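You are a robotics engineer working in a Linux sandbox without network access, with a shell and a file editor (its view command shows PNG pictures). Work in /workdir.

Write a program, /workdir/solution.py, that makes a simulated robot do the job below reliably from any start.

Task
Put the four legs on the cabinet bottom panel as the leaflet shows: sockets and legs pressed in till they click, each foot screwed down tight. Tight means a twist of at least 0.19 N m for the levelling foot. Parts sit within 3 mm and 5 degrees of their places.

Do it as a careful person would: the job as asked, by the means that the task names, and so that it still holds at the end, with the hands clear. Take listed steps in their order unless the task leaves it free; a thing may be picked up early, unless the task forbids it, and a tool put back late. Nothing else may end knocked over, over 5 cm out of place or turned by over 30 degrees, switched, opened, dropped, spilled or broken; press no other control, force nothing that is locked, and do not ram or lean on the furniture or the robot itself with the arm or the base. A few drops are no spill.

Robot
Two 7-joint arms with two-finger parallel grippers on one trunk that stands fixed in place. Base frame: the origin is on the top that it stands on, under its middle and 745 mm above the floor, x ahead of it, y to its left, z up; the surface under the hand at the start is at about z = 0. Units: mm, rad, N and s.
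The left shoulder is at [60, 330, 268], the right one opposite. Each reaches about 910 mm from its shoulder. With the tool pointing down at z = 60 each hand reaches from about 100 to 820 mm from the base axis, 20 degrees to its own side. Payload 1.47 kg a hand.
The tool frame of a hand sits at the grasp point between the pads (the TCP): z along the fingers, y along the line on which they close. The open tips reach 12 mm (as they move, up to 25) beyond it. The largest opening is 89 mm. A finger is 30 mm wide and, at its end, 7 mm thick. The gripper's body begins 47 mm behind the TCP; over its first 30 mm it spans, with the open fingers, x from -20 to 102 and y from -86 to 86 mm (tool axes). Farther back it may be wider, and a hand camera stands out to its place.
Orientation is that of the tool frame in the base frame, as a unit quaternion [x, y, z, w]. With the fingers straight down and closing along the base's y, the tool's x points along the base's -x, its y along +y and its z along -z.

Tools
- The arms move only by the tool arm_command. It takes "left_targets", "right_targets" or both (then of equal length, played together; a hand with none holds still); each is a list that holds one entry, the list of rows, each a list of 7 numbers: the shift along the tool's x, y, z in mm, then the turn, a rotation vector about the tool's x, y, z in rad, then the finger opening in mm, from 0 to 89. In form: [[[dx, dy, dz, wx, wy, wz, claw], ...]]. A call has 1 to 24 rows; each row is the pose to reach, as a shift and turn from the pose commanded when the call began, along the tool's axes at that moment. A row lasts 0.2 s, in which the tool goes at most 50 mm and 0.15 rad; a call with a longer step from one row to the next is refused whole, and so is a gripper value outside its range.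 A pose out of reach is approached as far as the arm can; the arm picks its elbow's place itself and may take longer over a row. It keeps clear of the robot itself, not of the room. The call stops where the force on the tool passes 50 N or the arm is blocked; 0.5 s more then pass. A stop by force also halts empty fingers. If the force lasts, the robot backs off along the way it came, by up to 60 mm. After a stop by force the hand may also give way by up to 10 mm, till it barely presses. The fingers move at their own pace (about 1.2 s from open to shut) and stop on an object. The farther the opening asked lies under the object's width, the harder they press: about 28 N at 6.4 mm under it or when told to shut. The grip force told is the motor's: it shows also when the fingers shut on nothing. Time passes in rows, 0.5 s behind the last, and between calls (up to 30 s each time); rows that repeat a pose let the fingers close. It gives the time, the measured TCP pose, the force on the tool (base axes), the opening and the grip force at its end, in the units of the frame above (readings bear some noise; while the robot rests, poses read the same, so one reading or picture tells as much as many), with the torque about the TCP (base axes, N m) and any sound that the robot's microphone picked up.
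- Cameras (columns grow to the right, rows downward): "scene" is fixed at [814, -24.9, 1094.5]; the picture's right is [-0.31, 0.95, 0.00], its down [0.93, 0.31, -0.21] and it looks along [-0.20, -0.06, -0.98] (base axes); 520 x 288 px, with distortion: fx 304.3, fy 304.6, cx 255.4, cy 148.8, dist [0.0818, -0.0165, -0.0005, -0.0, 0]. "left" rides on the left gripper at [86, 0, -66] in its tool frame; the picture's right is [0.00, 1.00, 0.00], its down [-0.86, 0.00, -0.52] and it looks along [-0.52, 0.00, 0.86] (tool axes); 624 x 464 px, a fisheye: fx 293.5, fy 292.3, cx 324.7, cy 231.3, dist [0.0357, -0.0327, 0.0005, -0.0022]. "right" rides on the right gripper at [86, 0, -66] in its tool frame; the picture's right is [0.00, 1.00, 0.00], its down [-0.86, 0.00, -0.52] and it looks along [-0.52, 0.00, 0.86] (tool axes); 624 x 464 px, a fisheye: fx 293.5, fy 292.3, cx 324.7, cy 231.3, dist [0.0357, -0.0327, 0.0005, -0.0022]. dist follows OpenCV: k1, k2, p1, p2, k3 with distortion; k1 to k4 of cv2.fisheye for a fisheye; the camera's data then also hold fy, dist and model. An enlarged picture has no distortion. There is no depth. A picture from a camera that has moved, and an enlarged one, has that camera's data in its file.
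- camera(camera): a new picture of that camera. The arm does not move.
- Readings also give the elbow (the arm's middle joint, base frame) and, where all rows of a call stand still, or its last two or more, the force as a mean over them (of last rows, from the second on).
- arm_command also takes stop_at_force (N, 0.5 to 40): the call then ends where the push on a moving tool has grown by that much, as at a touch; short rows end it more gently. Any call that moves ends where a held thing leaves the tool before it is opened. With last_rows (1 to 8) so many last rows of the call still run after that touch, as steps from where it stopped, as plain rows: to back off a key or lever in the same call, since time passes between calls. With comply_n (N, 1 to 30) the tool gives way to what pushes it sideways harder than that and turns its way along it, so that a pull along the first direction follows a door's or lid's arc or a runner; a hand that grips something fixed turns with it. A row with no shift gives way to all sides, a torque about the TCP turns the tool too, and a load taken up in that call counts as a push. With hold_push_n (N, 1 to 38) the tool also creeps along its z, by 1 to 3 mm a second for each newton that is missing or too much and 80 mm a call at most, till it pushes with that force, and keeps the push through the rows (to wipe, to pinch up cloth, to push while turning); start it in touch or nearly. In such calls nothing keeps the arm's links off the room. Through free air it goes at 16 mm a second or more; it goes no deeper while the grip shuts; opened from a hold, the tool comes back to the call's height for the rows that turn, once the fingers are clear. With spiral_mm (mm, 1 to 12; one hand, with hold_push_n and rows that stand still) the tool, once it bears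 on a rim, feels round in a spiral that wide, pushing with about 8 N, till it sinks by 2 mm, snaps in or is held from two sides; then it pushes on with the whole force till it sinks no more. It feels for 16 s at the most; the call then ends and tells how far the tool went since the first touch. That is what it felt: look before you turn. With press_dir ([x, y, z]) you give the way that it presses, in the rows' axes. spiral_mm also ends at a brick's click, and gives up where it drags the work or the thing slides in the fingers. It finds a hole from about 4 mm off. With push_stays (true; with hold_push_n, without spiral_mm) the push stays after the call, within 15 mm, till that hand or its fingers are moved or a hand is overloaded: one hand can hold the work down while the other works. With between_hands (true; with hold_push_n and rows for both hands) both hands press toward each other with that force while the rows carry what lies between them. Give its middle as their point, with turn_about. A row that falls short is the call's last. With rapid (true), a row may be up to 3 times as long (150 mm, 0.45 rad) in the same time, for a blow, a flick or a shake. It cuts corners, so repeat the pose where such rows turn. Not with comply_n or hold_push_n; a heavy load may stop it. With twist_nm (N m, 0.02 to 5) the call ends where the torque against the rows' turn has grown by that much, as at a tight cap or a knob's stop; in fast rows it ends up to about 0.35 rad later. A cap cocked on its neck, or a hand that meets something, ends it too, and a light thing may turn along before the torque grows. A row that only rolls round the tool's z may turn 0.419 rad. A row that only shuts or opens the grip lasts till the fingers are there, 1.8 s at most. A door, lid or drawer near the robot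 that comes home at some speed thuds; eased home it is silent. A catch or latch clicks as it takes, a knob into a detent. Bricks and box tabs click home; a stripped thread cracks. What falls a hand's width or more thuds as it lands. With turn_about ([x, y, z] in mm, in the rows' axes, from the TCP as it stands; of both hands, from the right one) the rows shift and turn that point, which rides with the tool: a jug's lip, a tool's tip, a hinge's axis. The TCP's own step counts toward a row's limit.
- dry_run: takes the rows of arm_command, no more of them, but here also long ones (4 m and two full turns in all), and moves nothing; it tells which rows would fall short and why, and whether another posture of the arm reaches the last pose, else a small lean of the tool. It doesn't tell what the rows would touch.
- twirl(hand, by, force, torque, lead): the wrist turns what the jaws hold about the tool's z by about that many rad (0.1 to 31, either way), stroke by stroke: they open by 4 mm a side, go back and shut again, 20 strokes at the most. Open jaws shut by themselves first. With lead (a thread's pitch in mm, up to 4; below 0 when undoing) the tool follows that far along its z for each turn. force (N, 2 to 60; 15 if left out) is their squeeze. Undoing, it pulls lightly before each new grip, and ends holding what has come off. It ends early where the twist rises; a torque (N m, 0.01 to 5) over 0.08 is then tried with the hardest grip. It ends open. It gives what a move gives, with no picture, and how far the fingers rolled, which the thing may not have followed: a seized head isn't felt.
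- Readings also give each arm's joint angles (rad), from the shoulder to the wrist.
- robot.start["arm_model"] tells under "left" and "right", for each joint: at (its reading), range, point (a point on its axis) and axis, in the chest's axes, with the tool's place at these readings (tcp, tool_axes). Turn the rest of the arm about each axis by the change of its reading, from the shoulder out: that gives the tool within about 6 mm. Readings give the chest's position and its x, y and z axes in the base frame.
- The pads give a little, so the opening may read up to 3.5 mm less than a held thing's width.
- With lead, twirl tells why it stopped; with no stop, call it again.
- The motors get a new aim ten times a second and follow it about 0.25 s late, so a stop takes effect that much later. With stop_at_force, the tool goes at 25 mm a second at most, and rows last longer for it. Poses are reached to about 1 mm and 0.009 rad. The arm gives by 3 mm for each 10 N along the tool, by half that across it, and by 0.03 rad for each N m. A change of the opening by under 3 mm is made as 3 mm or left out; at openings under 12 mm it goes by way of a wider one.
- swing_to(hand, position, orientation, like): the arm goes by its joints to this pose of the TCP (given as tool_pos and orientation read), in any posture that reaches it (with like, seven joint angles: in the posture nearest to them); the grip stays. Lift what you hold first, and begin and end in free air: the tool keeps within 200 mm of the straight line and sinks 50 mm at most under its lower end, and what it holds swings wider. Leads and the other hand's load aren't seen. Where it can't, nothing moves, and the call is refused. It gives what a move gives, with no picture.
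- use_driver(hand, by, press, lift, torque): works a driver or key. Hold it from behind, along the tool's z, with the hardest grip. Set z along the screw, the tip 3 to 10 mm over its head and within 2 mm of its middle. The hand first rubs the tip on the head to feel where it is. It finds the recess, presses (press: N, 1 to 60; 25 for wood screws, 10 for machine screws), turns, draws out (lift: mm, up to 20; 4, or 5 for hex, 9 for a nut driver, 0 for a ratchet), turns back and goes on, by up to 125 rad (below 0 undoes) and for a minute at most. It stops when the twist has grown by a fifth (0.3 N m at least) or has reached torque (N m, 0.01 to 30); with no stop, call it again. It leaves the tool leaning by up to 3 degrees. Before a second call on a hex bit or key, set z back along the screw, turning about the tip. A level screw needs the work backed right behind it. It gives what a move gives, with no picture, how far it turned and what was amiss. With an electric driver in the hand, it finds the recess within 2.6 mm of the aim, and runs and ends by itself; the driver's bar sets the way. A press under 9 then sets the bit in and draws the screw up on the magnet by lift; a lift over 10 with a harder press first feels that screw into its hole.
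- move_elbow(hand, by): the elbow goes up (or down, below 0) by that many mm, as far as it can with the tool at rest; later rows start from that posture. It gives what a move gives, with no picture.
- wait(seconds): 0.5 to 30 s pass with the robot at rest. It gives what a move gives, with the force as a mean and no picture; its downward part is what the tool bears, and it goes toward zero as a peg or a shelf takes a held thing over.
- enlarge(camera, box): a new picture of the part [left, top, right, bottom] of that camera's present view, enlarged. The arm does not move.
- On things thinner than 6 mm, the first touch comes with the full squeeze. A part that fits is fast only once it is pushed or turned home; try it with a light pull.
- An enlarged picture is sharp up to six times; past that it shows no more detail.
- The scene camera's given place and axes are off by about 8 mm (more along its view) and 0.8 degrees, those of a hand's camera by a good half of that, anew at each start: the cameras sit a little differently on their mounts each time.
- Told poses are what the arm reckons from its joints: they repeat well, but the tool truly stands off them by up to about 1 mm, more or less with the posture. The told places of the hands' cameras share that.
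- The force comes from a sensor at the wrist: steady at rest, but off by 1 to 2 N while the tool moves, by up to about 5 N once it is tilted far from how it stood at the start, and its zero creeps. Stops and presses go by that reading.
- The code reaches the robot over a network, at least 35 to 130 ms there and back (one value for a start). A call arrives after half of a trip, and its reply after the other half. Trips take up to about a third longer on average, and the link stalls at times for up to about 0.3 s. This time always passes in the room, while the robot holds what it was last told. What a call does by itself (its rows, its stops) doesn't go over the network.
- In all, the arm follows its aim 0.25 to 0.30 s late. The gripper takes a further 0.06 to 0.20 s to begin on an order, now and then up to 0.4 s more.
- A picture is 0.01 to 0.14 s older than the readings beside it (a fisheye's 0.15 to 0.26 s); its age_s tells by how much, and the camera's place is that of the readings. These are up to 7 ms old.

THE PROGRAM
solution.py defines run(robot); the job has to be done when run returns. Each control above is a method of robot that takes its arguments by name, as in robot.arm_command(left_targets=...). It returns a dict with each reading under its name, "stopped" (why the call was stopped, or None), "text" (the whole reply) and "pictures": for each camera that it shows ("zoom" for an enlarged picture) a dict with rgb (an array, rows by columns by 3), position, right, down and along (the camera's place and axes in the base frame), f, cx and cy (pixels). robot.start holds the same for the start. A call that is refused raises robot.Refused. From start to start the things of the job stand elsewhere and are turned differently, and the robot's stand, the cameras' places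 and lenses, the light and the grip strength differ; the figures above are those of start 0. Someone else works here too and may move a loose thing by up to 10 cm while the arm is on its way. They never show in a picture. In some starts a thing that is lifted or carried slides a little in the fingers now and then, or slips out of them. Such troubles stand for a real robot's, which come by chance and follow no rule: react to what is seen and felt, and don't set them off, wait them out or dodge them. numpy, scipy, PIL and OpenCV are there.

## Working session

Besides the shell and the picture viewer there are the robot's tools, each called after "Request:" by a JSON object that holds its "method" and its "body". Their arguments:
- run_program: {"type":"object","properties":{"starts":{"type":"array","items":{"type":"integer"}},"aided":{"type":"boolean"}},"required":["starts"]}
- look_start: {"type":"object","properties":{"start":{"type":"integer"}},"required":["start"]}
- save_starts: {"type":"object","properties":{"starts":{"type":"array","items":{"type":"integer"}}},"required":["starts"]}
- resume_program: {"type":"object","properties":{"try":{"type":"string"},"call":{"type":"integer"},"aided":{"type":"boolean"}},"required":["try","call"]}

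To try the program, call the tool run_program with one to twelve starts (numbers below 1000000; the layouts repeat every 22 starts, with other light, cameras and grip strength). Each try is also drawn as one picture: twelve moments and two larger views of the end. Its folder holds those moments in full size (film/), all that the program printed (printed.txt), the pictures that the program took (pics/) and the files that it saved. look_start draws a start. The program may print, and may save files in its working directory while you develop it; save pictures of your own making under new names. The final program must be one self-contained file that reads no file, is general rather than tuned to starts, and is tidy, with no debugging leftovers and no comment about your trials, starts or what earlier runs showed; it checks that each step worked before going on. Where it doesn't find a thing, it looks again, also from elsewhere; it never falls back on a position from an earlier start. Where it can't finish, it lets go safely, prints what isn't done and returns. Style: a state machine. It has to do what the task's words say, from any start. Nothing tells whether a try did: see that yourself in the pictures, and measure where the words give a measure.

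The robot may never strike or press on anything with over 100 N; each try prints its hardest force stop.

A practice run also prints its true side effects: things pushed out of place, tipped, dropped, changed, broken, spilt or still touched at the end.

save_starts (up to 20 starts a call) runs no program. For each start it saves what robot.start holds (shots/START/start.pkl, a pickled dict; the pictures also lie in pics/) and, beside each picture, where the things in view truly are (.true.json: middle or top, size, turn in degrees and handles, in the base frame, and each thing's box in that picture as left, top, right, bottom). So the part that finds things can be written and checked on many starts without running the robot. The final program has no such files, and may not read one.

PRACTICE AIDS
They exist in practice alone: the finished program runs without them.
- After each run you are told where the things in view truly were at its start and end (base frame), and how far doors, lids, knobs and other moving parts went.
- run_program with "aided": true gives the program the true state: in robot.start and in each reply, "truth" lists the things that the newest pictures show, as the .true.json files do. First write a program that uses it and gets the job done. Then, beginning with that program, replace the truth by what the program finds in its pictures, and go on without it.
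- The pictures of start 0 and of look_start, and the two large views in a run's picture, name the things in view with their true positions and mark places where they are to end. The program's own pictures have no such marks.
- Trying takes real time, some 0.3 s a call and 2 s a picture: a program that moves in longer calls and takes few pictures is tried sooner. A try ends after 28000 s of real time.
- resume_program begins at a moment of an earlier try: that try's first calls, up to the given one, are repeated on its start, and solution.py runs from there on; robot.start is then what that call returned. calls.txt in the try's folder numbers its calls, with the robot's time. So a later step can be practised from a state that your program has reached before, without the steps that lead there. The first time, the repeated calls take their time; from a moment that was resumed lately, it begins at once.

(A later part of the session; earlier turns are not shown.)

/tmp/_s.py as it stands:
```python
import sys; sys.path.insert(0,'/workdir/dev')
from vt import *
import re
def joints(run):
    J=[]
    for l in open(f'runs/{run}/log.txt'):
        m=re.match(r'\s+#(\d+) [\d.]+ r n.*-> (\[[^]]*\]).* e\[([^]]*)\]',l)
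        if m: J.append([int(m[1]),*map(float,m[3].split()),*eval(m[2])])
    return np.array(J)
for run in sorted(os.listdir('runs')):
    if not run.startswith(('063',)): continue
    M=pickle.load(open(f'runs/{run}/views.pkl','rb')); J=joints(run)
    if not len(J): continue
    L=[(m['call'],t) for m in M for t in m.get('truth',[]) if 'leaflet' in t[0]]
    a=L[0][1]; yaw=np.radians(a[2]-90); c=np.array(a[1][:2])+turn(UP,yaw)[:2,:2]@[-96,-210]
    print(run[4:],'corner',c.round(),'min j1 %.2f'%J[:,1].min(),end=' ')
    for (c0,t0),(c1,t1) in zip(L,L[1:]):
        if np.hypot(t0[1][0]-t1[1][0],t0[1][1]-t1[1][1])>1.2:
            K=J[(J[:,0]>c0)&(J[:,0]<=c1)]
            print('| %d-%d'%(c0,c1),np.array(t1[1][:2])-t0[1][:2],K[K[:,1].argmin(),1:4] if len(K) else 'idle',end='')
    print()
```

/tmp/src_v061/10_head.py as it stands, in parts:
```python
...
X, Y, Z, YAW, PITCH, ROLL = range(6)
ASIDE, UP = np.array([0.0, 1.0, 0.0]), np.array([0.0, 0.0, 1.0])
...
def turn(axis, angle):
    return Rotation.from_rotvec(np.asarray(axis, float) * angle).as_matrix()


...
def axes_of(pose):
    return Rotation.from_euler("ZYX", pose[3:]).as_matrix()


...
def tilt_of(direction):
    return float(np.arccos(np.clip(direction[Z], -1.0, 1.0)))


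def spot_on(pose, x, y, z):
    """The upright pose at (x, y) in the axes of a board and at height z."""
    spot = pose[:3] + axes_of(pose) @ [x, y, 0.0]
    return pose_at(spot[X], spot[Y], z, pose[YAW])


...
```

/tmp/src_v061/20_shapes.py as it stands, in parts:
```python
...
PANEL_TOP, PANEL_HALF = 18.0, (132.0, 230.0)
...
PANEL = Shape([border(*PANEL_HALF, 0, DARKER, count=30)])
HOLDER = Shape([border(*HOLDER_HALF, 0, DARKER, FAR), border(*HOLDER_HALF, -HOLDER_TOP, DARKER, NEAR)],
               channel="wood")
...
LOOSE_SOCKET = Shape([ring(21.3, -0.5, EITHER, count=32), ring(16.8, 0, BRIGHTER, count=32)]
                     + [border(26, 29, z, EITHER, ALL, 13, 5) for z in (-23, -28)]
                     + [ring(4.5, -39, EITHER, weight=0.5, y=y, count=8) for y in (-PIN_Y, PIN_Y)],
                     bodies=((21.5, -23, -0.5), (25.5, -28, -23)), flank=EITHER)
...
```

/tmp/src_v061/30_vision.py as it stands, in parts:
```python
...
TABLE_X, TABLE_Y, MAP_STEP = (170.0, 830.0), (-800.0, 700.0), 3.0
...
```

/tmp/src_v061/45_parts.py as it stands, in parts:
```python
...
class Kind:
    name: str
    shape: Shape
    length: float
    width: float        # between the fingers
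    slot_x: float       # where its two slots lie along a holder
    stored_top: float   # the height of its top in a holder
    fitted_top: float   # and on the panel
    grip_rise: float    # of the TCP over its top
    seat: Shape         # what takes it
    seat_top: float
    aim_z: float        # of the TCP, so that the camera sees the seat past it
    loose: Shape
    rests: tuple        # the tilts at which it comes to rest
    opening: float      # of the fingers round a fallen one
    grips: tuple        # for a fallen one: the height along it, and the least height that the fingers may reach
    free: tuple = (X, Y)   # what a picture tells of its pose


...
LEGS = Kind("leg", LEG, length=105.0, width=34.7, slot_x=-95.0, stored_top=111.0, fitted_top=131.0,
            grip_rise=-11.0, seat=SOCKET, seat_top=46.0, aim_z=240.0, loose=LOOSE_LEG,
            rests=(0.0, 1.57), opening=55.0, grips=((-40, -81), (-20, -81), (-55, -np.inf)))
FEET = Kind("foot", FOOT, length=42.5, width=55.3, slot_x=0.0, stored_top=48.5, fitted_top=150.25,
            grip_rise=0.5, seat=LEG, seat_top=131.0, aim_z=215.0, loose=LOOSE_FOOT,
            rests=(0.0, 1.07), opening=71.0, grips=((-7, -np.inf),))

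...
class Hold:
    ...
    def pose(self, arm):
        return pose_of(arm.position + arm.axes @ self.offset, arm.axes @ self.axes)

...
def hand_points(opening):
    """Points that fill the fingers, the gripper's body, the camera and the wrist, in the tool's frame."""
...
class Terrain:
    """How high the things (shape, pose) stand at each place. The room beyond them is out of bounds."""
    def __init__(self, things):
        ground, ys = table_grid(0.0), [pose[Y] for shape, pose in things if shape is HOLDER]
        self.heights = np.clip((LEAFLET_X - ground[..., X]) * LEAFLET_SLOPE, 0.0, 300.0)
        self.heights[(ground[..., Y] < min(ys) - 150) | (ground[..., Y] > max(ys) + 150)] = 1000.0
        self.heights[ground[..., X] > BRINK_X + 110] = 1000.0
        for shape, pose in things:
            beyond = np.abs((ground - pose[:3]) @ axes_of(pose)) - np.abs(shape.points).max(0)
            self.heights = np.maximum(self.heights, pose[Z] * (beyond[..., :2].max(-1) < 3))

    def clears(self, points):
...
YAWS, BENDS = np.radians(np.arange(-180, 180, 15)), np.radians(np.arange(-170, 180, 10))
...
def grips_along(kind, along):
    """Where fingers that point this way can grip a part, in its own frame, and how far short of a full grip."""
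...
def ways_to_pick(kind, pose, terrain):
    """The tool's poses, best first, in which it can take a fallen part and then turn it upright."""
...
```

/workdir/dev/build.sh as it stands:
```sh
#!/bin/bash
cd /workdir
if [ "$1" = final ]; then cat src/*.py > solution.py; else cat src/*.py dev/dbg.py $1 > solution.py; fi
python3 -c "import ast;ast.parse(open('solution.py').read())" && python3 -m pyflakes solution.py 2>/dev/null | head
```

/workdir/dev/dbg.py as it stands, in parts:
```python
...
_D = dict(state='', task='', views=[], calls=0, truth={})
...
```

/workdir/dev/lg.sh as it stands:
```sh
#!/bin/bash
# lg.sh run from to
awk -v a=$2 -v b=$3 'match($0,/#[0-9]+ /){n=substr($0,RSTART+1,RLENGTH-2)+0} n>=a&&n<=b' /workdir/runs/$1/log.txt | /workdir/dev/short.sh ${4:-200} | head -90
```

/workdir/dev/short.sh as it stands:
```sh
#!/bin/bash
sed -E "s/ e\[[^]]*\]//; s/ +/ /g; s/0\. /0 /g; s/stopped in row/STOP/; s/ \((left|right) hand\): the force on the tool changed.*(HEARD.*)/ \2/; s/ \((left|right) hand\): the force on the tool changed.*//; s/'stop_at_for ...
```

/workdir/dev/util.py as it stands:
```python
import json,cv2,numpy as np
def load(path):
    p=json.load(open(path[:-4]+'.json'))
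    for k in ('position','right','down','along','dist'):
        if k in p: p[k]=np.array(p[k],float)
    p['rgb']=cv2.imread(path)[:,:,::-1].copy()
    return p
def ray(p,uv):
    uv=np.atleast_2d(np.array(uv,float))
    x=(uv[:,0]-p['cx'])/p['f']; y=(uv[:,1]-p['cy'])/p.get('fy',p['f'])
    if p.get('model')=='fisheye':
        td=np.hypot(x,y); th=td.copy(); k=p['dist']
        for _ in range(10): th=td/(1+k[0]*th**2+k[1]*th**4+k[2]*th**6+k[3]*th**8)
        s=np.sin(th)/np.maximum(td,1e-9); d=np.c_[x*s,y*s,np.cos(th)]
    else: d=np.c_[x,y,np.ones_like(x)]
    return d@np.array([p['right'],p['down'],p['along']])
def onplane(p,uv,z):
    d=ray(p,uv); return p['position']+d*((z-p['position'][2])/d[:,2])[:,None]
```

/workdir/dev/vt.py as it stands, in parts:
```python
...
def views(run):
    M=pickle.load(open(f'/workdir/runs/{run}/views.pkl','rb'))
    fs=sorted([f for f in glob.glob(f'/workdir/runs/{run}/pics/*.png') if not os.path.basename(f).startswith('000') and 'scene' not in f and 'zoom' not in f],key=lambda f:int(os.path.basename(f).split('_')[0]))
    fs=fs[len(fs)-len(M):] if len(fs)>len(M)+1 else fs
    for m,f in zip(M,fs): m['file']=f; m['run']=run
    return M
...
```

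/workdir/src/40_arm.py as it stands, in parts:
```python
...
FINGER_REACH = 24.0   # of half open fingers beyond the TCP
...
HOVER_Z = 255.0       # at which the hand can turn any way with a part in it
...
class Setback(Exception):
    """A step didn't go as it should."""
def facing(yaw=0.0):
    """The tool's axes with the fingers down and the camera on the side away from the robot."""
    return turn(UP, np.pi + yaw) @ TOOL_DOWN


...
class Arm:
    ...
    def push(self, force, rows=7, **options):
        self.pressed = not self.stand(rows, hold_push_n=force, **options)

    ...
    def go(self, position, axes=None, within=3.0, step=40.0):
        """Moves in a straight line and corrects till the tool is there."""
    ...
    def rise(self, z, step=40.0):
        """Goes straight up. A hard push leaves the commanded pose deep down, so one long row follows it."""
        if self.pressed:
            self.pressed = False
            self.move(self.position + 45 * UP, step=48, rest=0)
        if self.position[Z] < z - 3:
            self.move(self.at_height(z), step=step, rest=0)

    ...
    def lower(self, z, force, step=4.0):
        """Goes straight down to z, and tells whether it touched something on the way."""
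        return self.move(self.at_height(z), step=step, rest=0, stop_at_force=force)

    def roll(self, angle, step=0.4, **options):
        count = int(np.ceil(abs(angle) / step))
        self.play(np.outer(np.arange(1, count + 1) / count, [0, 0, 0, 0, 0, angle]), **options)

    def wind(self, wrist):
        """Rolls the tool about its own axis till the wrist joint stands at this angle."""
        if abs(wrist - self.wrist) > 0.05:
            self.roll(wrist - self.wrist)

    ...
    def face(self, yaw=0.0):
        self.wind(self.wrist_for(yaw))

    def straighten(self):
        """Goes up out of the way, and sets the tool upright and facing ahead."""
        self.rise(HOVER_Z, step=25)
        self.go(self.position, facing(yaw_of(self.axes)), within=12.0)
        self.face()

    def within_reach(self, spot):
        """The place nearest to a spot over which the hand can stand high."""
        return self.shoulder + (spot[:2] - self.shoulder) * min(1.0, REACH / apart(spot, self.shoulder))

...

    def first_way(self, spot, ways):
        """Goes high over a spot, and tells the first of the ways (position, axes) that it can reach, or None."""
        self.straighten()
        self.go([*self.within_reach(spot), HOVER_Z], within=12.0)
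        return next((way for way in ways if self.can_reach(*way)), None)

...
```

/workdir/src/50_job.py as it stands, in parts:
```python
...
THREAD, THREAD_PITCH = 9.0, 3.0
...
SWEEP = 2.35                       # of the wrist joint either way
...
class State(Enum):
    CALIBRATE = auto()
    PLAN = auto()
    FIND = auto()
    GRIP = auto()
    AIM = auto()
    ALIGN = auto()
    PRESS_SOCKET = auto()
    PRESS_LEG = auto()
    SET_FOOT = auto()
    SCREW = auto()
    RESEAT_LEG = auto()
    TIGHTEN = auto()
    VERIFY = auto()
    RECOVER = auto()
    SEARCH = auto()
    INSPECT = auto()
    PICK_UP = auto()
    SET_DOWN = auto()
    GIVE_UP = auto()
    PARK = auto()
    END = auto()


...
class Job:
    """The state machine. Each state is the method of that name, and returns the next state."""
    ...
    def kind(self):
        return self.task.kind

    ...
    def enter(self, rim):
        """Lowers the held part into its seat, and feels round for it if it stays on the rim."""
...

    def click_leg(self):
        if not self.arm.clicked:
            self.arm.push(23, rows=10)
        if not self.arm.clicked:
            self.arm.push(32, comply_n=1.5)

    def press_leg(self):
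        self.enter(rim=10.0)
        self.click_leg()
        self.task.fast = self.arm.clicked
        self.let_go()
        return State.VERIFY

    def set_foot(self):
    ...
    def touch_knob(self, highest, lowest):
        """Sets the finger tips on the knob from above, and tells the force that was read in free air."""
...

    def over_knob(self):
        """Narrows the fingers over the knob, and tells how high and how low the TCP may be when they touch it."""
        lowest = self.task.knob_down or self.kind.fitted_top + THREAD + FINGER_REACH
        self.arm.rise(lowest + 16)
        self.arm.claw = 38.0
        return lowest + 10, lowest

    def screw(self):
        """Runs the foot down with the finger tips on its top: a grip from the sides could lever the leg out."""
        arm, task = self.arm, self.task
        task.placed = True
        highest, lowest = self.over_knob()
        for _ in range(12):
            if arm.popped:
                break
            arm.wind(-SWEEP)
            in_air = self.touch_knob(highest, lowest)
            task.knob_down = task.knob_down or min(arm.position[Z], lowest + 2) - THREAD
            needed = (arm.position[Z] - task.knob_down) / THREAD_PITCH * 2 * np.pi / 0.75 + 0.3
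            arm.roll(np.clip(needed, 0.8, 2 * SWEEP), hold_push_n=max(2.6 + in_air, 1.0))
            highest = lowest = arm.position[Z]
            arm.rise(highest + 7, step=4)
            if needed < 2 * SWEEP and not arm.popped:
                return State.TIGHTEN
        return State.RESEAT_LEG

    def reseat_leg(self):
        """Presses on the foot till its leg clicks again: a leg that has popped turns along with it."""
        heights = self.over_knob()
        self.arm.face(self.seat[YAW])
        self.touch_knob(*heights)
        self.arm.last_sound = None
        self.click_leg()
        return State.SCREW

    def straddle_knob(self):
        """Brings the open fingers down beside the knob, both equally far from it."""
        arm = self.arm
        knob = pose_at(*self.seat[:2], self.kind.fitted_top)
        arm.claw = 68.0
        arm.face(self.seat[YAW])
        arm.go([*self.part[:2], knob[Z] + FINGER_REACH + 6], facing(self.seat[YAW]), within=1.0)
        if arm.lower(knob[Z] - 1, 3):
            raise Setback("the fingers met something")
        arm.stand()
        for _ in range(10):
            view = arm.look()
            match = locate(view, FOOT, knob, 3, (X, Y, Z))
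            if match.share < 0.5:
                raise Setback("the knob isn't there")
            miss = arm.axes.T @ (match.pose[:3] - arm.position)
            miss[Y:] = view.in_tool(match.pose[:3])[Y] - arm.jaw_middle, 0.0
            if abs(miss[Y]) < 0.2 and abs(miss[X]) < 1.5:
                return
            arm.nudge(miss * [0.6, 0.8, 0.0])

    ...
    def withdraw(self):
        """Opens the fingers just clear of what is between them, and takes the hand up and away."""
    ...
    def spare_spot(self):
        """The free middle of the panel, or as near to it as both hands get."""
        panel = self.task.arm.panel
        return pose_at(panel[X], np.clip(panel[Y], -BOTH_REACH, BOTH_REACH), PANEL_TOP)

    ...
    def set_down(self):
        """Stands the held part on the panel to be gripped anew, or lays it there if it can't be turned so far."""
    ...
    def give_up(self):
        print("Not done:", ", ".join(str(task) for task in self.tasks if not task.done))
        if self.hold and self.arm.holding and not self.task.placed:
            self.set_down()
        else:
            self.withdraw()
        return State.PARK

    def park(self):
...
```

```bash
cd /workdir; cat dev/rec.sh dev/st.py; sed -n 80,200p dev/dbg.py; dev/lg.sh 065_start207 372 456 200 | grep -v "^ #.* [lr] n\|look" | head -60
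```

```text
#!/bin/bash
# rec.sh run... : the recovery steps of runs
for r in "$@"; do echo "=== $r"; awk '/DROPPED/{on=1} /^PLAN/{on=0} on' /workdir/runs/$r/log.txt | grep -E "^[A-Z]|loose|truly|way " | grep -vE "^(ALIGN|PRESS|VERIFY|RECOVER|AIM|SCREW|TIGHTEN|SET_FOOT)" | sed -E "s/^(SEARCH|INSPECT|PICK_UP|SET_DOWN|GRIP|FIND|GIVE_UP) .*/\1/; s/\('[a-z ]+', //g; s/ +/ /g" | cut -c1-130 | awk '/^[A-Z]/{printf "\n%s",$0; next} {printf " |%s",$0}' | cut -c1-220; echo; done
from functools import cached_property
LOOSE = dict(
 socket=Shape([ring(21.3, -0.5, EITHER, count=32), ring(16.8, 0, BRIGHTER, count=32, weight=0.7), border(26, 29, -23, EITHER, ALL, 13, 5),
               border(26, 29, -28, EITHER, ALL, 13, 5)] + [ring(4.5, -38.5, EITHER, y=y, count=8, weight=0.5) for y in (-PIN_Y, PIN_Y)],
              ((21.5, -23, -0.5), (25.5, -28, -23)), EITHER),
 leg=Shape([ring(17.4, 0, EITHER, count=32), ring(12.7, 0, BRIGHTER, count=24), ring(20.25, -82, EITHER, count=32), ring(20.25, -85, EITHER, count=32),
            ring(15.7, -104.5, EITHER, count=32)], ((17.4, -82, 0), (20.25, -85, -82), (16.0, -104.5, -85)), EITHER),
 foot=Shape([ring(27.3, -0.3, EITHER), ring(21.5, 0, EITHER, count=24, weight=0.5), ring(27.6, -13.6, EITHER), ring(11.5, -42, EITHER, count=24)],
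            ((27.3, -13.6, -0.3), (11.8, -42, -18)), EITHER))
LEN=dict(socket=39.,leg=105.,foot=42.5)

def edge_maps(view, pad):
    down, right = np.gradient(view.channels["light"]) / view.channels["glow"]
    maps = []
    for angle in np.arange(12) * np.pi / 12:
        c, s = np.cos(angle), np.sin(angle)
        slope = np.maximum(np.abs(c * right + s * down) - 1.5 * np.abs(c * down - s * right), 0).astype(np.float32)
        maps.append(np.pad(cv2.GaussianBlur(cv2.dilate(slope / (slope + 0.03), np.ones((3, 3))), (0, 0), 1.0), pad))
    return np.array(maps)

def attitudes(round_, step=0.3):
    out = []
    for tilt in np.linspace(0, np.pi, int(np.pi / step) + 1):
        for heading in np.linspace(0, 2 * np.pi, max(1, int(2 * np.pi * np.sin(tilt) / step)), endpoint=False):
            for spin in (0.0,) if round_ else np.arange(3) * np.pi / 6:
                out.append(Rotation.from_euler("ZXZ", [heading, tilt, spin]).as_euler("ZYX"))
    return out

def hunt(views, maps, shape, length, spot, span, angles, keep=8, pad=60):
    steps = np.arange(-span, span + 1, 2.5)
    shifts = np.stack(np.meshgrid(steps, steps, np.arange(0, 25, 6.0)), -1).reshape(-1, 3)
    corners = np.vstack(shape.parts)[:, :3]
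    middle = np.array([*spot[:2], 25.0])
    moved = [np.clip(np.round((view.project(middle + shifts) - view.project(middle) + pad) / 2).astype(int), 0, pad) for view in views]
    windows = [np.lib.stride_tricks.sliding_window_view(m, (2 * pad + 1,) * 2, (1, 2))[..., ::2, ::2] for m in maps]
    found = []
    for attitude in angles:
        axes = Rotation.from_euler("ZYX", attitude).as_matrix()
        pose = np.r_[spot[:2] + axes[:2, Z] * length / 2, -(corners @ axes[Z]).min(), attitude]
        score = np.zeros(len(shifts)); n = 0
        for view, window, at in zip(views, windows, moved):
            rows, points, normals, _ = view.outline(shape, pose)
            if len(rows) < 20: continue
            u, v = np.clip(np.round(view.project(points)).astype(int), 0, [623,463]).T
            bins = np.round(np.arctan2(normals[:, 1], normals[:, 0]) * 12 / np.pi).astype(int) % 12
            score += np.tensordot(rows[:, 11] / rows[:, 11].sum(), window[bins, v, u], 1)[at[:, 1], at[:, 0]]; n += 1
        found.append((score.max() / max(n, 2), pose + np.r_[shifts[score.argmax()], 0, 0, 0]))
    found.sort(key=lambda f: -f[0])
    return found[:keep]
def centre(pose,length): return pose[:3]-axes_of(pose)[:,Z]*length/2
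def tilt(pose): return np.degrees(np.arccos(np.clip(axes_of(pose)[2,2],-1,1)))
_fl = fit_loose
def fit_loose(views, shape, guesses):
    ms = _fl(views, shape, guesses); shown = []
    for m in ms:
        mid = middle_of(shape, m.pose)
        if len(shown) < 2 and all(apart(mid, o) > 30 for o in shown):
            shown.append(mid); _log('     loose', mid, 'tilt %.0f yaw %.0f share %.2f ev %.0f' % (np.degrees(tilt_of(axes_of(m.pose)[:, Z])), np.degrees(m.pose[YAW]), m.share, m.evidence))
    job = _D['job']
    near = lambda t: min(apart(t[1], p) for s, p in job.known_things() if s is shape) > 8
    _log('     truly', [t for t in _tell(_D['reply'].get('truth')) if job.kind.name == t[0].split()[-1] and near(t)])
    return ms
_fw = Arm.first_way
def _first_way(self, spot, ways):
    way = _fw(self, spot, ways)
    if way is None: _log('     way none of', len(ways)); return None
    p, a = way
    _log('     way', [i for i, w in enumerate(ways) if w[0] is p], 'of', len(ways), p, 'yaw %.0f lean %.0f' % (np.degrees(yaw_of(a)), np.degrees(tilt_of(-a[:, Z])) * np.sign(a[Z, X])))
    return way
Arm.first_way = _first_way
DROPPED the far right leg 1 6
RECOVER the far right leg
FIND the far right leg
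 #379 swing [ 0.48 -0.15 -0.7 2. 0 1.3 -0.22] -> [0.365, -0.173, -0.543, 1.993, -0.091, 1.297, -0.141] [485.0, -426.4, 299.7] [64.1, -358.2, 563.9] None
 locate ['LEG'] [ 397.46 -382.34 111. ] [-0.4 0 0 ] moved [ 7.3 -3.6 0 ] share 0.07
 boards [(array([ 484.91, -425.26, 21.75, -0.01]), np.float64(0.94)), (array([ 603.5 , -426.17, 22.5 , -0.01]), np.float64(0.47)), (array([ 307.24, -424.52, 22.6 , -0 ]), np.float64(0.22))]
 locate ['LEG'] [ 397.43 -382.05 111. ] [-0.38 0 0 ] moved [ 7.21 -3.42 0 ] share 0.07
SEARCH the far right leg
 loose [ 464.23 -282.29 33.98] tilt 89 yaw 173 share 0.70 ev 178
 truly [('leg', [465.0, -282.0, 35.0], 174.0, 90)]
INSPECT the far right leg
 loose [ 464.42 -282.68 34.46] tilt 88 yaw 173 share 0.69 ev 172
 truly [('leg', [465.0, -282.0, 35.0], 174.0, 90)]
PICK_UP the far right leg
 way none of 0
INSPECT the far right leg
 loose [ 464.01 -282.55 33.69] tilt 89 yaw 173 share 0.71 ev 170
 truly [('leg', [465.0, -282.0, 35.0], 174.0, 90)]
PICK_UP the far right leg
 way none of 0
SEARCH the far right leg
 loose [341. -56.99 86.68] tilt 133 yaw -143 share 0.34 ev 13
 loose [ 342.47 -179.16 71.83] tilt 135 yaw -114 share 0.34 ev 11
 truly [('leg', [465.0, -282.0, 35.0], 174.0, 90)]
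SEARCH the far right leg
 loose [ 671.73 -469.05 70.2 ] tilt 123 yaw -2 share 0.32 ev 5
 loose [ 669.59 -414.61 83.81] tilt 42 yaw 1 share 0.28 ev -5
 truly [('leg', [465.0, -282.0, 35.0], 174.0, 90)]
SEARCH the far right leg
 #426 swing [ 0.48 -0.15 -0.7 2. 0 1.3 -0.22] -> [0.353, -0.169, -0.531, 1.988, -0.086, 1.302, -0.15] [485.2, -425.9, 300.1] [65.1, -356.8, 564.0] None
 loose [358.43 -28.61 84.49] tilt 145 yaw -105 share 0.48 ev 47
```

```bash
cd /workdir; cat dev/py.sh; cat > /tmp/t1.py <<'E'
import pickle
V=pickle.load(open('/workdir/runs/065_start207/views.pkl','rb'))
v=[x for x in V if x['state']=='inspect' and 'far right leg' in x['task']][3]
print(v['part'], v['panel'], v['holder'])
part=v['part']; panel=v['panel']
hl=[x['holder'] for x in V if x['arm']=='left' and x['holder'] is not None][-1]
things=[(PANEL,panel),(HOLDER,hl),(HOLDER,v['holder'])]
for e in (1,-1):
    for s in (1,-1): things.append((LOOSE_SOCKET, spot_on(panel,e*80,s*170,46)))
T=Terrain(things)
print(len(ways_to_pick(LEGS,part,T)))
print(np.round(T.heights[int((400-170)/3):int((600-170)/3):4, int((-330+800)/3):int((-200+800)/3):3]).astype(int))
print(np.degrees(tilt_of(axes_of(part)[:,2])), axes_of(part))
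E
dev/py.sh /tmp/t1.py
```

```text
#!/bin/bash
# py.sh script : runs with vt preloaded
cd /workdir; (echo "import sys; sys.path.insert(0,'/workdir/dev')"; echo "from vt import *"; cat ${1:--}) > /tmp/_s.py; python3 /tmp/_s.py "${@:2}"
[ 470.75 -230.58   35.86    3.02   -0.08    1.54] [485.76 -76.51  18.    -0.01   0.     0.  ] [ 484.91 -425.26   21.75   -0.01    0.      0.  ]Traceback (most recent call last):
  File "/tmp/_s.py", line 12, in <module>
    T=Terrain(things)
      ^^^^^^^
NameError: name 'Terrain' is not defined
```

```bash
cd /workdir; head -20 dev/vt.py; sed -i '1i exec("".join(open("/workdir/src/"+f).read() for f in sorted(__import__("os").listdir("/workdir/src"))))' /tmp/t1.py; python3 /tmp/t1.py
```

```text
import sys,glob,json,pickle,time; sys.path.insert(0,'/workdir/dev')
from util import load
exec(''.join(open(f).read() for f in sorted(glob.glob('/workdir/src/[123]*.py'))))
np.set_printoptions(precision=2,suppress=True,linewidth=200)
def truth(f):
    t=json.load(open(f[:-4]+'.true.json'))
    return t if isinstance(t,list) else t.get('things',t)
def draw(view,items,box=None,k=1):
    im=view.rgb.astype(np.uint8)[:,:,::-1].copy()
    im=cv2.resize(im,None,fx=k,fy=k,interpolation=cv2.INTER_CUBIC)
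    for shape,pose in items:
        rows,pts,nr,_=view.outline(shape,pose)
        for u in view.project(pts): cv2.circle(im,tuple(np.round(((u+.5)*k-.5)*16).astype(int)),12,(0,0,255),-1,cv2.LINE_AA,4)
    return im
def crop(view,shape,pose,size=360,gam=.7):
    rows,pts,nr,_=view.outline(shape,pose)
    if len(pts)==0: return np.zeros((size,size,3),np.uint8)
    u=view.project(pts); c=(u.min(0)+u.max(0))/2; w=np.ptp(u,axis=0).max()*.5+10; k=size/2/w
    M=np.array([[k,0,size/2-k*c[0]],[0,k,size/2-k*c[1]]])
    im=cv2.warpAffine((255*(view.rgb/255)**gam).astype(np.uint8)[:,:,::-1],M,(size,size),flags=cv2.INTER_CUBIC)
[ 4.70748457e+02 -2.30580023e+02  3.58557070e+01  3.02283456e+00
 -8.20471027e-02  1.54403377e+00] [ 4.85755036e+02 -7.65066440e+01  1.80000000e+01 -6.18651997e-03
  0.00000000e+00  0.00000000e+00] [ 4.84912923e+02 -4.25257573e+02  2.17492515e+01 -6.55599233e-03
  0.00000000e+00  0.00000000e+00]
0
[[22  0  0 18 18 18 18 46 46 46 46 46 46 46 18]
 [22  0  0 18 18 18 46 46 46 46 46 46 46 46 18]
 [22  0  0 18 18 18 46 46 46 46 46 46 46 46 18]
 [22  0  0 18 18 18 18 18 18 18 18 18 18 18 18]
 [ 0  0  0 18 18 18 18 18 18 18 18 18 18 18 18]
 [ 0  0  0 18 18 18 18 18 18 18 18 18 18 18 18]
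 [ 0  0  0 18 18 18 18 18 18 18 18 18 18 18 18]
 [ 0  0  0 18 18 18 18 18 18 18 18 18 18 18 18]
 [ 0  0  0 18 18 18 18 18 18 18 18 18 18 18 18]
 [ 0  0  0 18 18 18 18 18 18 18 18 18 18 18 18]
 [ 0  0  0 18 18 18 18 18 18 18 18 18 18 18 18]
 [ 0  0  0 18 18 18 18 18 18 18 18 18 18 18 18]
 [ 0  0  0 18 18 18 46 46 46 46 46 46 46 46 18]
 [ 0  0  0 18 18 18 46 46 46 46 46 46 46 46 18]
 [ 0  0  0 18 18 18 46 46 46 46 46 46 46 18 18]
 [ 0  0  0 18 18 18 46 46 46 46 46 46 46 18 18]
 [ 0  0  0 18 18 18 46 46 46 46 46 46 46 18 18]]
88.47177800132786 [[-0.98961626  0.07817827  0.12061434]
 [ 0.11808058 -0.03627737  0.99234113]
 [ 0.08195508  0.99627913  0.02666934]]
```

```bash
cd /workdir; cp -r src /tmp/src_v065; python3 - <<'E'
p='src/50_job.py'
s=open(p).read()
def rep(a,b):
    global s
    assert s.count(a)==1,(s.count(a),a)
    s=s.replace(a,b)
rep('''    RESEAT_LEG = auto()
''','')
rep('''    def click_leg(self):
        if not self.arm.clicked:
            self.arm.push(23, rows=10)
        if not self.arm.clicked:
            self.arm.push(32, comply_n=1.5)

    def press_leg(self):
        self.enter(rim=10.0)
        self.click_leg()
''','''    def press_leg(self):
        self.enter(rim=10.0)
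        if not self.arm.clicked:
            self.arm.push(23, rows=10)
        if not self.arm.clicked:
            self.arm.push(32, comply_n=1.5)
''')
a=s.index('    def over_knob(self):'); b=s.index('    def straddle_knob(self):')
s=s[:a]+'''    def screw(self):
        """Runs the foot down with the finger tips on its top: a grip from the sides could lever the leg out."""
        arm, task = self.arm, self.task
        task.placed = True
        lowest = task.knob_down or self.kind.fitted_top + THREAD + FINGER_REACH
        highest = lowest + 10
        arm.rise(highest + 6)
        arm.claw = 38.0
        for _ in range(12):
            arm.wind(-SWEEP)
            in_air = self.touch_knob(highest, lowest)
            task.knob_down = task.knob_down or min(arm.position[Z], lowest + 2) - THREAD
            needed = (arm.position[Z] - task.knob_down) / THREAD_PITCH * 2 * np.pi / 0.75 + 0.3
            arm.roll(np.clip(needed, 0.8, 2 * SWEEP), hold_push_n=max(2.6 + in_air, 1.0))
            highest = lowest = arm.position[Z]
            arm.rise(highest + 7, step=4)
            if needed < 2 * SWEEP:
                return State.TIGHTEN
        raise Setback("it doesn't go down")

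'''+s[b:]
rep('''        if arm.popped:
            return State.RESEAT_LEG
        if slipped:
            return State.TIGHTEN
        return State.VERIFY if self.task.fast else State.SCREW
''','''        if slipped and arm.clicked:
            return State.TIGHTEN
        return State.VERIFY if self.task.fast or arm.popped else State.SCREW
''')
rep('''        arm.face(self.seat[YAW])
        home = pose_at''','''        arm.face(self.seat[YAW])
        if kind is FEET and arm.popped:
            print(f"At {task}: its leg has come out of the socket's catch")
            return State.GIVE_UP
        home = pose_at''')
rep('''        if self.hold and self.arm.holding and not self.task.placed:
            self.set_down()
        else:
            self.withdraw()
        return State.PARK
''','''        if self.hold and self.arm.holding and not self.task.placed:
            self.arm.hover_over(self.spare_spot())
            self.arm.lower(PANEL_TOP + FINGER_REACH, 3)
        self.withdraw()
        return State.PARK
''')
open(p,'w').write(s)
p='src/40_arm.py'
s=open(p).read()
rep('''    def first_way(self, spot, ways):
        """Goes high over a spot, and tells the first of the ways (position, axes) that it can reach, or None."""
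        self.straighten()
        self.go([*self.within_reach(spot), HOVER_Z], within=12.0)
''','''    def hover_over(self, spot):
        self.straighten()
        self.go([*self.within_reach(spot), HOVER_Z], within=12.0)

    def first_way(self, spot, ways):
        """Goes high over a spot, and tells the first of the ways (position, axes) that it can reach, or None."""
        self.hover_over(spot)
''')
open(p,'w').write(s)
p='src/45_parts.py'
s=open(p).read()
rep("rests=(0.0, 1.07), opening","rests=(0.0, 1.07, 1.45), opening")
rep("# the tilts at which it comes to rest","# the tilts at which it can be let go")
rep("grips=((-40, -81), (-20, -81), (-55, -np.inf)))","grips=((-40, -81), (-20, -81), (-55, -np.inf), (-66, -np.inf)))")
open(p,'w').write(s)
E
python3 /tmp/t1.py 2>&1 | sed -n 5p; awk 'length>120' src/*.py; ls /tmp/*.py | head -60; grep -l "views.pkl\|resume" dev/* /tmp/*.py 2>/dev/null | head -20
```

```text
0
/tmp/_s.py
/tmp/a.py
/tmp/e1.py
/tmp/g2.py
/tmp/k1.py
/tmp/k2.py
/tmp/s1.py
/tmp/s10.py
/tmp/s11.py
/tmp/s12.py
/tmp/s13.py
/tmp/s2.py
/tmp/s3.py
/tmp/s4.py
/tmp/s5.py
/tmp/s6.py
/tmp/s7.py
/tmp/s8.py
/tmp/s9.py
/tmp/t1.py
/tmp/t2.py
/tmp/t3.py
/tmp/t4.py
/tmp/t5.py
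/tmp/t6.py
/tmp/t7.py
/tmp/x.py
/tmp/x2.py
dev/dbg.py
dev/vt.py
/tmp/_s.py
/tmp/s10.py
/tmp/s7.py
/tmp/s8.py
/tmp/s9.py
/tmp/t1.py
```

```bash
cd /workdir; cat >> /tmp/t1.py <<'E'
kind=LEGS; hand=hand_points(kind.opening)
for bend in np.radians([80,90,100]):
    bent = facing() @ turn(ASIDE, bend)
    print('bend',bend,[ (np.round(t),s) for t,s in grips_along(kind,bent[:,Z])])
    for spin in YAWS:
        spun = axes_of(part) @ turn(UP, spin); axes=spun@bent
        if tilt_of(-axes[:,Z])<0.25:
            for tcp,s in grips_along(kind,bent[:,Z]):
                pos=part[:3]+spun@tcp; P=pos+hand@axes.T
                cells=(P[:,:2]-[TABLE_X[0],TABLE_Y[0]])/MAP_STEP
                H=ndimage.map_coordinates(T.heights,cells.T,order=0,mode='nearest')
                bad=P[:,2]<=H+1
                if tcp[Z]<-60 and s in(10,15): print(np.round(pos),s,bad.sum(),np.round(P[bad][:3]),H[bad][:3])
E
python3 /tmp/t1.py | tail -n +25
```

```text
 [ 0.08195508  0.99627913  0.02666934]]
bend 1.3962634015954636 [(array([ -0.,   0., -40.]), 0), (array([ -5.,   0., -39.]), 5), (array([-10.,   0., -38.]), 10), (array([-15.,   0., -37.]), 15), (array([-20.,   0., -37.]), 20), (array([ -0.,   0., -20.]), 0), (array([ -5.,   0., -19.]), 5), (array([-10.,   0., -18.]), 10), (array([-15.,   0., -17.]), 15), (array([-20.,   0., -17.]), 20), (array([ -0.,   0., -55.]), 0), (array([ -5.,   0., -54.]), 5), (array([-10.,   0., -53.]), 10), (array([-15.,   0., -52.]), 15), (array([-20.,   0., -52.]), 20), (array([ -0.,   0., -66.]), 0), (array([ -5.,   0., -65.]), 5), (array([-10.,   0., -64.]), 10), (array([-15.,   0., -63.]), 15), (array([-20.,   0., -63.]), 20)]
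[ 461. -294.   44.] 10 11 [[ 438. -295.   16.]
 [ 440. -280.   13.]
 [ 427. -309.   16.]] [18. 18. 18.]
[ 460. -294.   49.] 15 7 [[ 440. -280.   18.]
 [ 429. -293.   19.]
 [ 427. -274.   40.]] [18. 18. 46.]
[ 464. -295.   44.] 10 9 [[ 489. -301.   18.]
 [ 490. -286.   16.]
 [ 498. -302.   17.]] [18. 18. 18.]
[ 464. -294.   49.] 15 2 [[ 429. -277.   38.]
 [ 427. -278.   26.]] [46. 46.]
bend 1.5707963267948966 [(array([ -0.,   0., -40.]), 0), (array([ -5.,   0., -40.]), 5), (array([-10.,   0., -40.]), 10), (array([-15.,   0., -40.]), 15), (array([-20.,   0., -40.]), 20), (array([ -0.,   0., -20.]), 0), (array([ -5.,   0., -20.]), 5), (array([-10.,   0., -20.]), 10), (array([-15.,   0., -20.]), 15), (array([-20.,   0., -20.]), 20), (array([ -0.,   0., -55.]), 0), (array([ -5.,   0., -55.]), 5), (array([-10.,   0., -55.]), 10), (array([-15.,   0., -55.]), 15), (array([-20.,   0., -55.]), 20), (array([ -0.,   0., -66.]), 0), (array([ -5.,   0., -66.]), 5), (array([-10.,   0., -66.]), 10), (array([-15.,   0., -66.]), 15), (array([-20.,   0., -66.]), 20)]
[ 461. -296.   44.] 10 11 [[ 437. -308.   15.]
 [ 438. -293.   15.]
 [ 440. -278.   16.]] [18. 18. 18.]
[ 460. -296.   49.] 15 7 [[ 427. -306.   18.]
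 [ 429. -292.   19.]
 [ 426. -277.   43.]] [18. 18. 46.]
[ 464. -296.   44.] 10 6 [[ 489. -299.   18.]
 [ 491. -284.   18.]
 [ 498. -300.   17.]] [18. 18. 18.]
[ 464. -297.   49.] 15 2 [[ 429. -277.   40.]
 [ 428. -277.   29.]] [46. 46.]
bend 1.7453292519943295 [(array([ -0.,   0., -40.]), 0), (array([ -5.,   0., -41.]), 5), (array([-10.,   0., -42.]), 10), (array([-15.,   0., -43.]), 15), (array([-20.,   0., -43.]), 20), (array([ -0.,   0., -20.]), 0), (array([ -5.,   0., -21.]), 5), (array([-10.,   0., -22.]), 10), (array([-15.,   0., -23.]), 15), (array([-20.,   0., -23.]), 20), (array([ -0.,   0., -55.]), 0), (array([ -5.,   0., -56.]), 5), (array([-10.,   0., -57.]), 10), (array([-15.,   0., -58.]), 15), (array([-20.,   0., -58.]), 20), (array([ -0.,   0., -66.]), 0), (array([ -5.,   0., -67.]), 5), (array([-10.,   0., -68.]), 10), (array([-15.,   0., -69.]), 15), (array([-20.,   0., -69.]), 20)]
[ 463. -298.   44.] 10 4 [[ 489. -296.   18.]
 [ 498. -297.   17.]
 [ 429. -277.   38.]] [18. 18. 46.]
[ 464. -299.   49.] 15 2 [[ 429. -278.   43.]
 [ 428. -275.   31.]] [46. 46.]
```

```bash
cd /workdir; python3 - <<'E'
p='src/45_parts.py'
s=open(p).read()
a='''            beyond = np.abs((ground - pose[:3]) @ axes_of(pose)) - np.abs(shape.points).max(0)
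            self.heights = np.maximum(self.heights, pose[Z] * (beyond[..., :2].max(-1) < 3))
'''
b='''            away = np.abs((ground - pose[:3]) @ axes_of(pose))[..., :2]
            tiers = [(np.linalg.norm(away, axis=-1) - radius, high) for radius, _, high in shape.bodies]
            for beyond, high in tiers or [((away - np.abs(shape.points).max(0)[:2]).max(-1), 0.0)]:
                self.heights = np.maximum(self.heights, (pose[Z] + high) * (beyond < 3))
'''
assert a in s
open(p,'w').write(s.replace(a,b))
E
python3 /tmp/t1.py 2>&1 | sed -n 5,23p; sed -n 1,40p /tmp/x2.py
```

```text
26
[[22  0  0 18 18 18 18 46 46 46 46 46 46 18 18]
 [22  0  0 18 18 18 18 46 46 46 46 46 46 18 18]
 [22  0  0 18 18 18 18 18 46 46 46 46 23 18 18]
 [22  0  0 18 18 18 18 18 18 18 18 18 18 18 18]
 [ 0  0  0 18 18 18 18 18 18 18 18 18 18 18 18]
 [ 0  0  0 18 18 18 18 18 18 18 18 18 18 18 18]
 [ 0  0  0 18 18 18 18 18 18 18 18 18 18 18 18]
 [ 0  0  0 18 18 18 18 18 18 18 18 18 18 18 18]
 [ 0  0  0 18 18 18 18 18 18 18 18 18 18 18 18]
 [ 0  0  0 18 18 18 18 18 18 18 18 18 18 18 18]
 [ 0  0  0 18 18 18 18 18 18 18 18 18 18 18 18]
 [ 0  0  0 18 18 18 18 18 18 18 18 18 18 18 18]
 [ 0  0  0 18 18 18 18 18 23 46 46 23 18 18 18]
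 [ 0  0  0 18 18 18 18 46 46 46 46 46 23 18 18]
 [ 0  0  0 18 18 18 18 46 46 46 46 46 46 18 18]
 [ 0  0  0 18 18 18 18 23 46 46 46 46 23 18 18]
 [ 0  0  0 18 18 18 18 18 23 23 23 18 18 18 18]]
88.47177800132786 [[-0.98961626  0.07817827  0.12061434]

def run(robot):
    job=Job(robot); _D['job']=job
    for arm in job.arms:
        arm.face(); job.stand_by(arm)
    arm=job.arms[0]
    first=0
    for arm in job.arms:
      for spot in ([485,-100,70],[400,arm.side*200-75,45],[600,arm.side*350-75,45]):
        arm.travel(spot,HOVER_Z,facing(),300.)
        print(arm.name,spot)
        for lean in (-0.8,-0.4,0.4,0.8,1.0):
            line=''
            for yaw in np.radians(np.arange(-165,181,30)):
                tool=facing(yaw)@turn(ASIDE,lean)
                wanted = arm.axes.T @ facing(yaw)[:, 0]
                roll=wrap(arm.wrist + np.arctan2(wanted[Y], wanted[X]))-arm.wrist
                rows=[[0,0,0,0,0,roll/2,76],[0,0,0,0,0,roll,76],[0,0,0,*arm.turn_to(tool),76],[*(arm.axes.T@(np.array(spot)-arm.position)),*arm.turn_to(tool),76]]
                rows=[[float(v) for v in r] for r in rows]
                try:
                    r=robot.dry_run(**{arm.name+'_targets':[rows]})
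                except robot.Refused as e:
                    print('refused',e); continue
                _log(arm.name,spot,lean,round(np.degrees(yaw)),{k:v for k,v in r.items() if k!='pictures'})
                if first<2: print({k:v for k,v in r.items() if k!='pictures'}); first+=1
      job.stand_by(arm)
```

```bash
cd /workdir; cat > dev/mkres.py <<'E'
# mkres.py run call task -> /tmp/res.py : resumes the job at FIND of that task, stops when it's done
import sys,pickle,numpy as np
run,call,task=sys.argv[1],int(sys.argv[2]),sys.argv[3]
V=[v for v in pickle.load(open(f'/workdir/runs/{run}/views.pkl','rb')) if v['call']<=call]
st={}
for a in ('left','right'):
    v=[x for x in V if x['arm']==a and x['holder'] is not None][-1]
    st[a]=[v['mount'].tolist(),v['panel'].tolist(),v['holder'].tolist()]
open('/tmp/res.py','w').write(f'''

_ST={st!r}
def _resume(self):
    _D['job']=self
    for arm in self.arms:
        arm.mount, arm.panel, arm.holder = map(np.array, _ST[arm.name]); arm.claw = arm.gap
    i=[str(t) for t in self.tasks].index({task!r})
    for t in self.tasks[:i]: t.done=True
    self.task=self.tasks[i]; self.arm=self.task.arm; self.plan(); self.task.last_seen=self.arm.position
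    plan=Job.plan
    Job.plan=lambda s: State.PARK if s.tasks[i].done else plan(s)
    self.withdraw()
    return State.FIND
Job.calibrate=_resume
''')
E
python3 dev/mkres.py 065_start30 385 "the far left foot"; dev/build.sh /tmp/res.py
```

```text
(no output)
```

Request:
{"method": "resume_program", "body": {"try": "065_start30", "call": 385, "aided": true}}

```text
start 30: the program ran to its end; ended at 711 s after 103 calls; force stops 0; side effects: none; picture: runs/073_start30/film.png
truly, at the start (base frame, mm): leg socket middle [582.0, -595.0, 31.0], turned 84.0 degrees; cabinet leg middle [393.0, -575.0, 59.0], turned 84.0 degrees; levelling foot middle [487.0, -585.0, 27.0], turned 84.0 degrees; leg socket middle [591.0, -504.0, 31.0], turned 84.0 degrees; cabinet leg middle [403.0, -484.0, 59.0], turned 84.0 degrees; levelling foot middle [497.0, -494.0, 27.0], turned 84.0 degrees; leg socket middle [578.0, 134.0, 31.0], turned 86.0 degrees; cabinet leg middle [388.0, 148.0, 59.0], turned 86.0 degrees; levelling foot middle [483.0, 141.0, 27.0], turned 86.0 degrees; leg socket middle [584.0, 226.0, 31.0], turned 86.0 degrees; cabinet leg middle [395.0, 239.0, 59.0], turned 86.0 degrees; levelling foot middle [489.0, 233.0, 27.0], turned 86.0 degrees; cabinet base leaflet middle [196.0, -52.0, 133.0], turned 89.0 degrees; leg holder middle [486.0, 187.0, 11.0], turned 86.0 degrees; cabinet bottom panel middle [485.0, -175.0, 9.0], turned 90.0 degrees; leg holder middle [492.0, -540.0, 11.0], turned 84.0 degrees
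truly, at the end (base frame, mm): leg socket middle [405.0, -345.0, 27.0], turned 90.0 degrees; cabinet leg middle [405.0, -345.0, 79.0], turned 90.0 degrees; levelling foot middle [487.0, -585.0, 27.0], turned 84.0 degrees; leg socket middle [565.0, -345.0, 27.0], turned 90.0 degrees; cabinet leg middle [565.0, -345.0, 79.0], turned 85.0 degrees; levelling foot middle [497.0, -494.0, 27.0], turned 84.0 degrees; leg socket middle [565.0, -6.0, 27.0], turned 90.0 degrees; cabinet leg middle [565.0, -5.0, 79.0], turned 90.0 degrees; levelling foot middle [500.0, 114.0, 43.0], turned -29.0 degrees; leg socket middle [405.0, -6.0, 27.0], turned 90.0 degrees; cabinet leg middle [405.0, -5.0, 79.0], turned 90.0 degrees; levelling foot middle [489.0, 233.0, 27.0], turned 86.0 degrees; leg holder middle [486.0, 187.0, 11.0], turned 86.0 degrees; leg holder middle [492.0, -540.0, 11.0], turned 84.0 degrees; cabinet base leaflet middle [196.0, -52.0, 133.0], turned 89.0 degrees
At the far left foot: the hand can't get at where it lies
Not done: the far left foot, the near left foot, the far right foot, the near right foot
calls 103 looks 36
```

```bash
cd /workdir; grep -E "^[A-Z]|loose|truly|way " runs/073_start30/log.txt | cut -c1-140; python3 dev/mkres.py 065_start207 374 "the far right leg"; dev/build.sh /tmp/res.py
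```

```text
PLAN the far left foot
FIND the far left foot
SEARCH the far left foot
     loose [445.66  56.65  16.84] tilt 70 yaw 175 share 0.43 ev 41
     loose [644.83 -23.47  31.48] tilt 92 yaw -90 share 0.43 ev 23
     truly [('levelling foot', [500.0, 114.0, 43.0], -29.0, 180)]
INSPECT the far left foot
     loose [435.64  58.06  17.86] tilt 72 yaw 176 share 0.37 ev 21
     loose [440.33  89.32  23.18] tilt 70 yaw 16 share 0.33 ev 9
     truly [('levelling foot', [500.0, 114.0, 43.0], -29.0, 180)]
SEARCH the far left foot
     loose [ 342.64 -176.4    48.07] tilt 46 yaw -87 share 0.52 ev 69
     loose [ 683.01 -128.55   56.35] tilt 82 yaw 91 share 0.46 ev 31
     truly [('levelling foot', [500.0, 114.0, 43.0], -29.0, 180)]
INSPECT the far left foot
     loose [ 350.9  -179.37   58.54] tilt 55 yaw -88 share 0.45 ev 44
     truly [('levelling foot', [500.0, 114.0, 43.0], -29.0, 180)]
INSPECT the far left foot
     loose [ 676.36 -138.69   28.26] tilt 82 yaw 91 share 0.43 ev 11
     loose [ 685.32 -103.69   14.5 ] tilt 85 yaw 105 share 0.19 ev -12
     truly [('levelling foot', [500.0, 114.0, 43.0], -29.0, 180)]
SEARCH the far left foot
     loose [501.47 116.36  44.06] tilt 178 yaw -6 share 0.69 ev 136
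     loose [538.31  90.3   26.05] tilt 66 yaw 2 share 0.38 ev 26
     truly [('levelling foot', [500.0, 114.0, 43.0], -29.0, 180)]
INSPECT the far left foot
     loose [500.5  115.58  42.27] tilt 178 yaw 54 share 0.67 ev 124
     truly [('levelling foot', [500.0, 114.0, 43.0], -29.0, 180)]
PICK_UP the far left foot
     way none of 0
SEARCH the far left foot
     loose [ 687.22 -357.6    25.03] tilt 82 yaw 90 share 0.50 ev 40
     loose [ 685.48 -394.05   36.75] tilt 81 yaw 90 share 0.45 ev 27
     truly [('levelling foot', [500.0, 114.0, 43.0], -29.0, 180)]
INSPECT the far left foot
     loose [ 651.69 -345.37   54.44] tilt 76 yaw -89 share 0.45 ev 41
     loose [ 690.51 -391.03   30.42] tilt 89 yaw 90 share 0.40 ev 15
     truly [('levelling foot', [500.0, 114.0, 43.0], -29.0, 180)]
SEARCH the far left foot
     loose [ 683.57 -553.24   49.01] tilt 82 yaw 91 share 0.50 ev 40
     loose [ 510.16 -585.69    7.2 ] tilt 10 yaw -175 share 0.39 ev 23
     truly [('levelling foot', [500.0, 114.0, 43.0], -29.0, 180)]
INSPECT the far left foot
     loose [ 677.31 -554.44   59.29] tilt 89 yaw 90 share 0.55 ev 54
     loose [ 671.13 -518.38   24.64] tilt 32 yaw 5 share 0.30 ev 0
     truly [('levelling foot', [500.0, 114.0, 43.0], -29.0, 180)]
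GIVE_UP the far left foot
PARK the far left foot
```

Request:
{"method": "resume_program", "body": {"try": "065_start207", "call": 374, "aided": true}}

```text
start 207: the program ran to its end; ended at 679 s after 81 calls; force stops 0; side effects: none; picture: runs/074_start207/film.png
truly, at the start (base frame, mm): leg socket middle [580.0, -471.0, 31.0], turned 90.0 degrees; cabinet leg middle [390.0, -471.0, 59.0], turned 90.0 degrees; levelling foot middle [485.0, -471.0, 27.0], turned 90.0 degrees; leg socket middle [580.0, -379.0, 31.0], turned 90.0 degrees; cabinet leg middle [390.0, -379.0, 59.0], turned 90.0 degrees; levelling foot middle [485.0, -379.0, 27.0], turned 90.0 degrees; leg socket middle [585.0, 235.0, 31.0], turned 89.0 degrees; cabinet leg middle [395.0, 238.0, 59.0], turned 89.0 degrees; levelling foot middle [490.0, 237.0, 27.0], turned 89.0 degrees; leg socket middle [586.0, 327.0, 31.0], turned 89.0 degrees; cabinet leg middle [396.0, 330.0, 59.0], turned 89.0 degrees; levelling foot middle [491.0, 329.0, 27.0], turned 89.0 degrees; cabinet bottom panel middle [485.0, -75.0, 9.0], turned 90.0 degrees; leg holder middle [490.0, 283.0, 11.0], turned 89.0 degrees; leg holder middle [485.0, -425.0, 11.0], turned 90.0 degrees; cabinet base leaflet middle [183.0, -50.0, 133.0], turned 87.0 degrees
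truly, at the end (base frame, mm): leg socket middle [405.0, -245.0, 27.0], turned 90.0 degrees; cabinet leg middle [390.0, -471.0, 59.0], turned 90.0 degrees; levelling foot middle [485.0, -471.0, 27.0], turned 90.0 degrees; leg socket middle [565.0, -246.0, 27.0], turned 90.0 degrees; cabinet leg middle [565.0, -245.0, 79.0], turned -166.0 degrees; levelling foot middle [485.0, -379.0, 27.0], turned 90.0 degrees; leg socket middle [565.0, 94.0, 27.0], turned 90.0 degrees; cabinet leg middle [565.0, 95.0, 79.0], turned 90.0 degrees; levelling foot middle [490.0, 237.0, 27.0], turned 89.0 degrees; leg socket middle [405.0, 94.0, 27.0], turned 90.0 degrees; cabinet leg middle [405.0, 95.0, 79.0], turned -77.0 degrees; levelling foot middle [491.0, 329.0, 27.0], turned 89.0 degrees; leg holder middle [490.0, 283.0, 11.0], turned 89.0 degrees; leg holder middle [485.0, -425.0, 11.0], turned 90.0 degrees
calls 81 looks 17
```

```bash
cd /workdir; sed -i 's/grips=((-7, -np.inf),))/grips=((-7, -np.inf), (-11, -np.inf)))/' src/45_parts.py; python3 dev/mkres.py 065_start30 385 "the far left foot"; dev/build.sh /tmp/res.py
```

```text
(no output)
```

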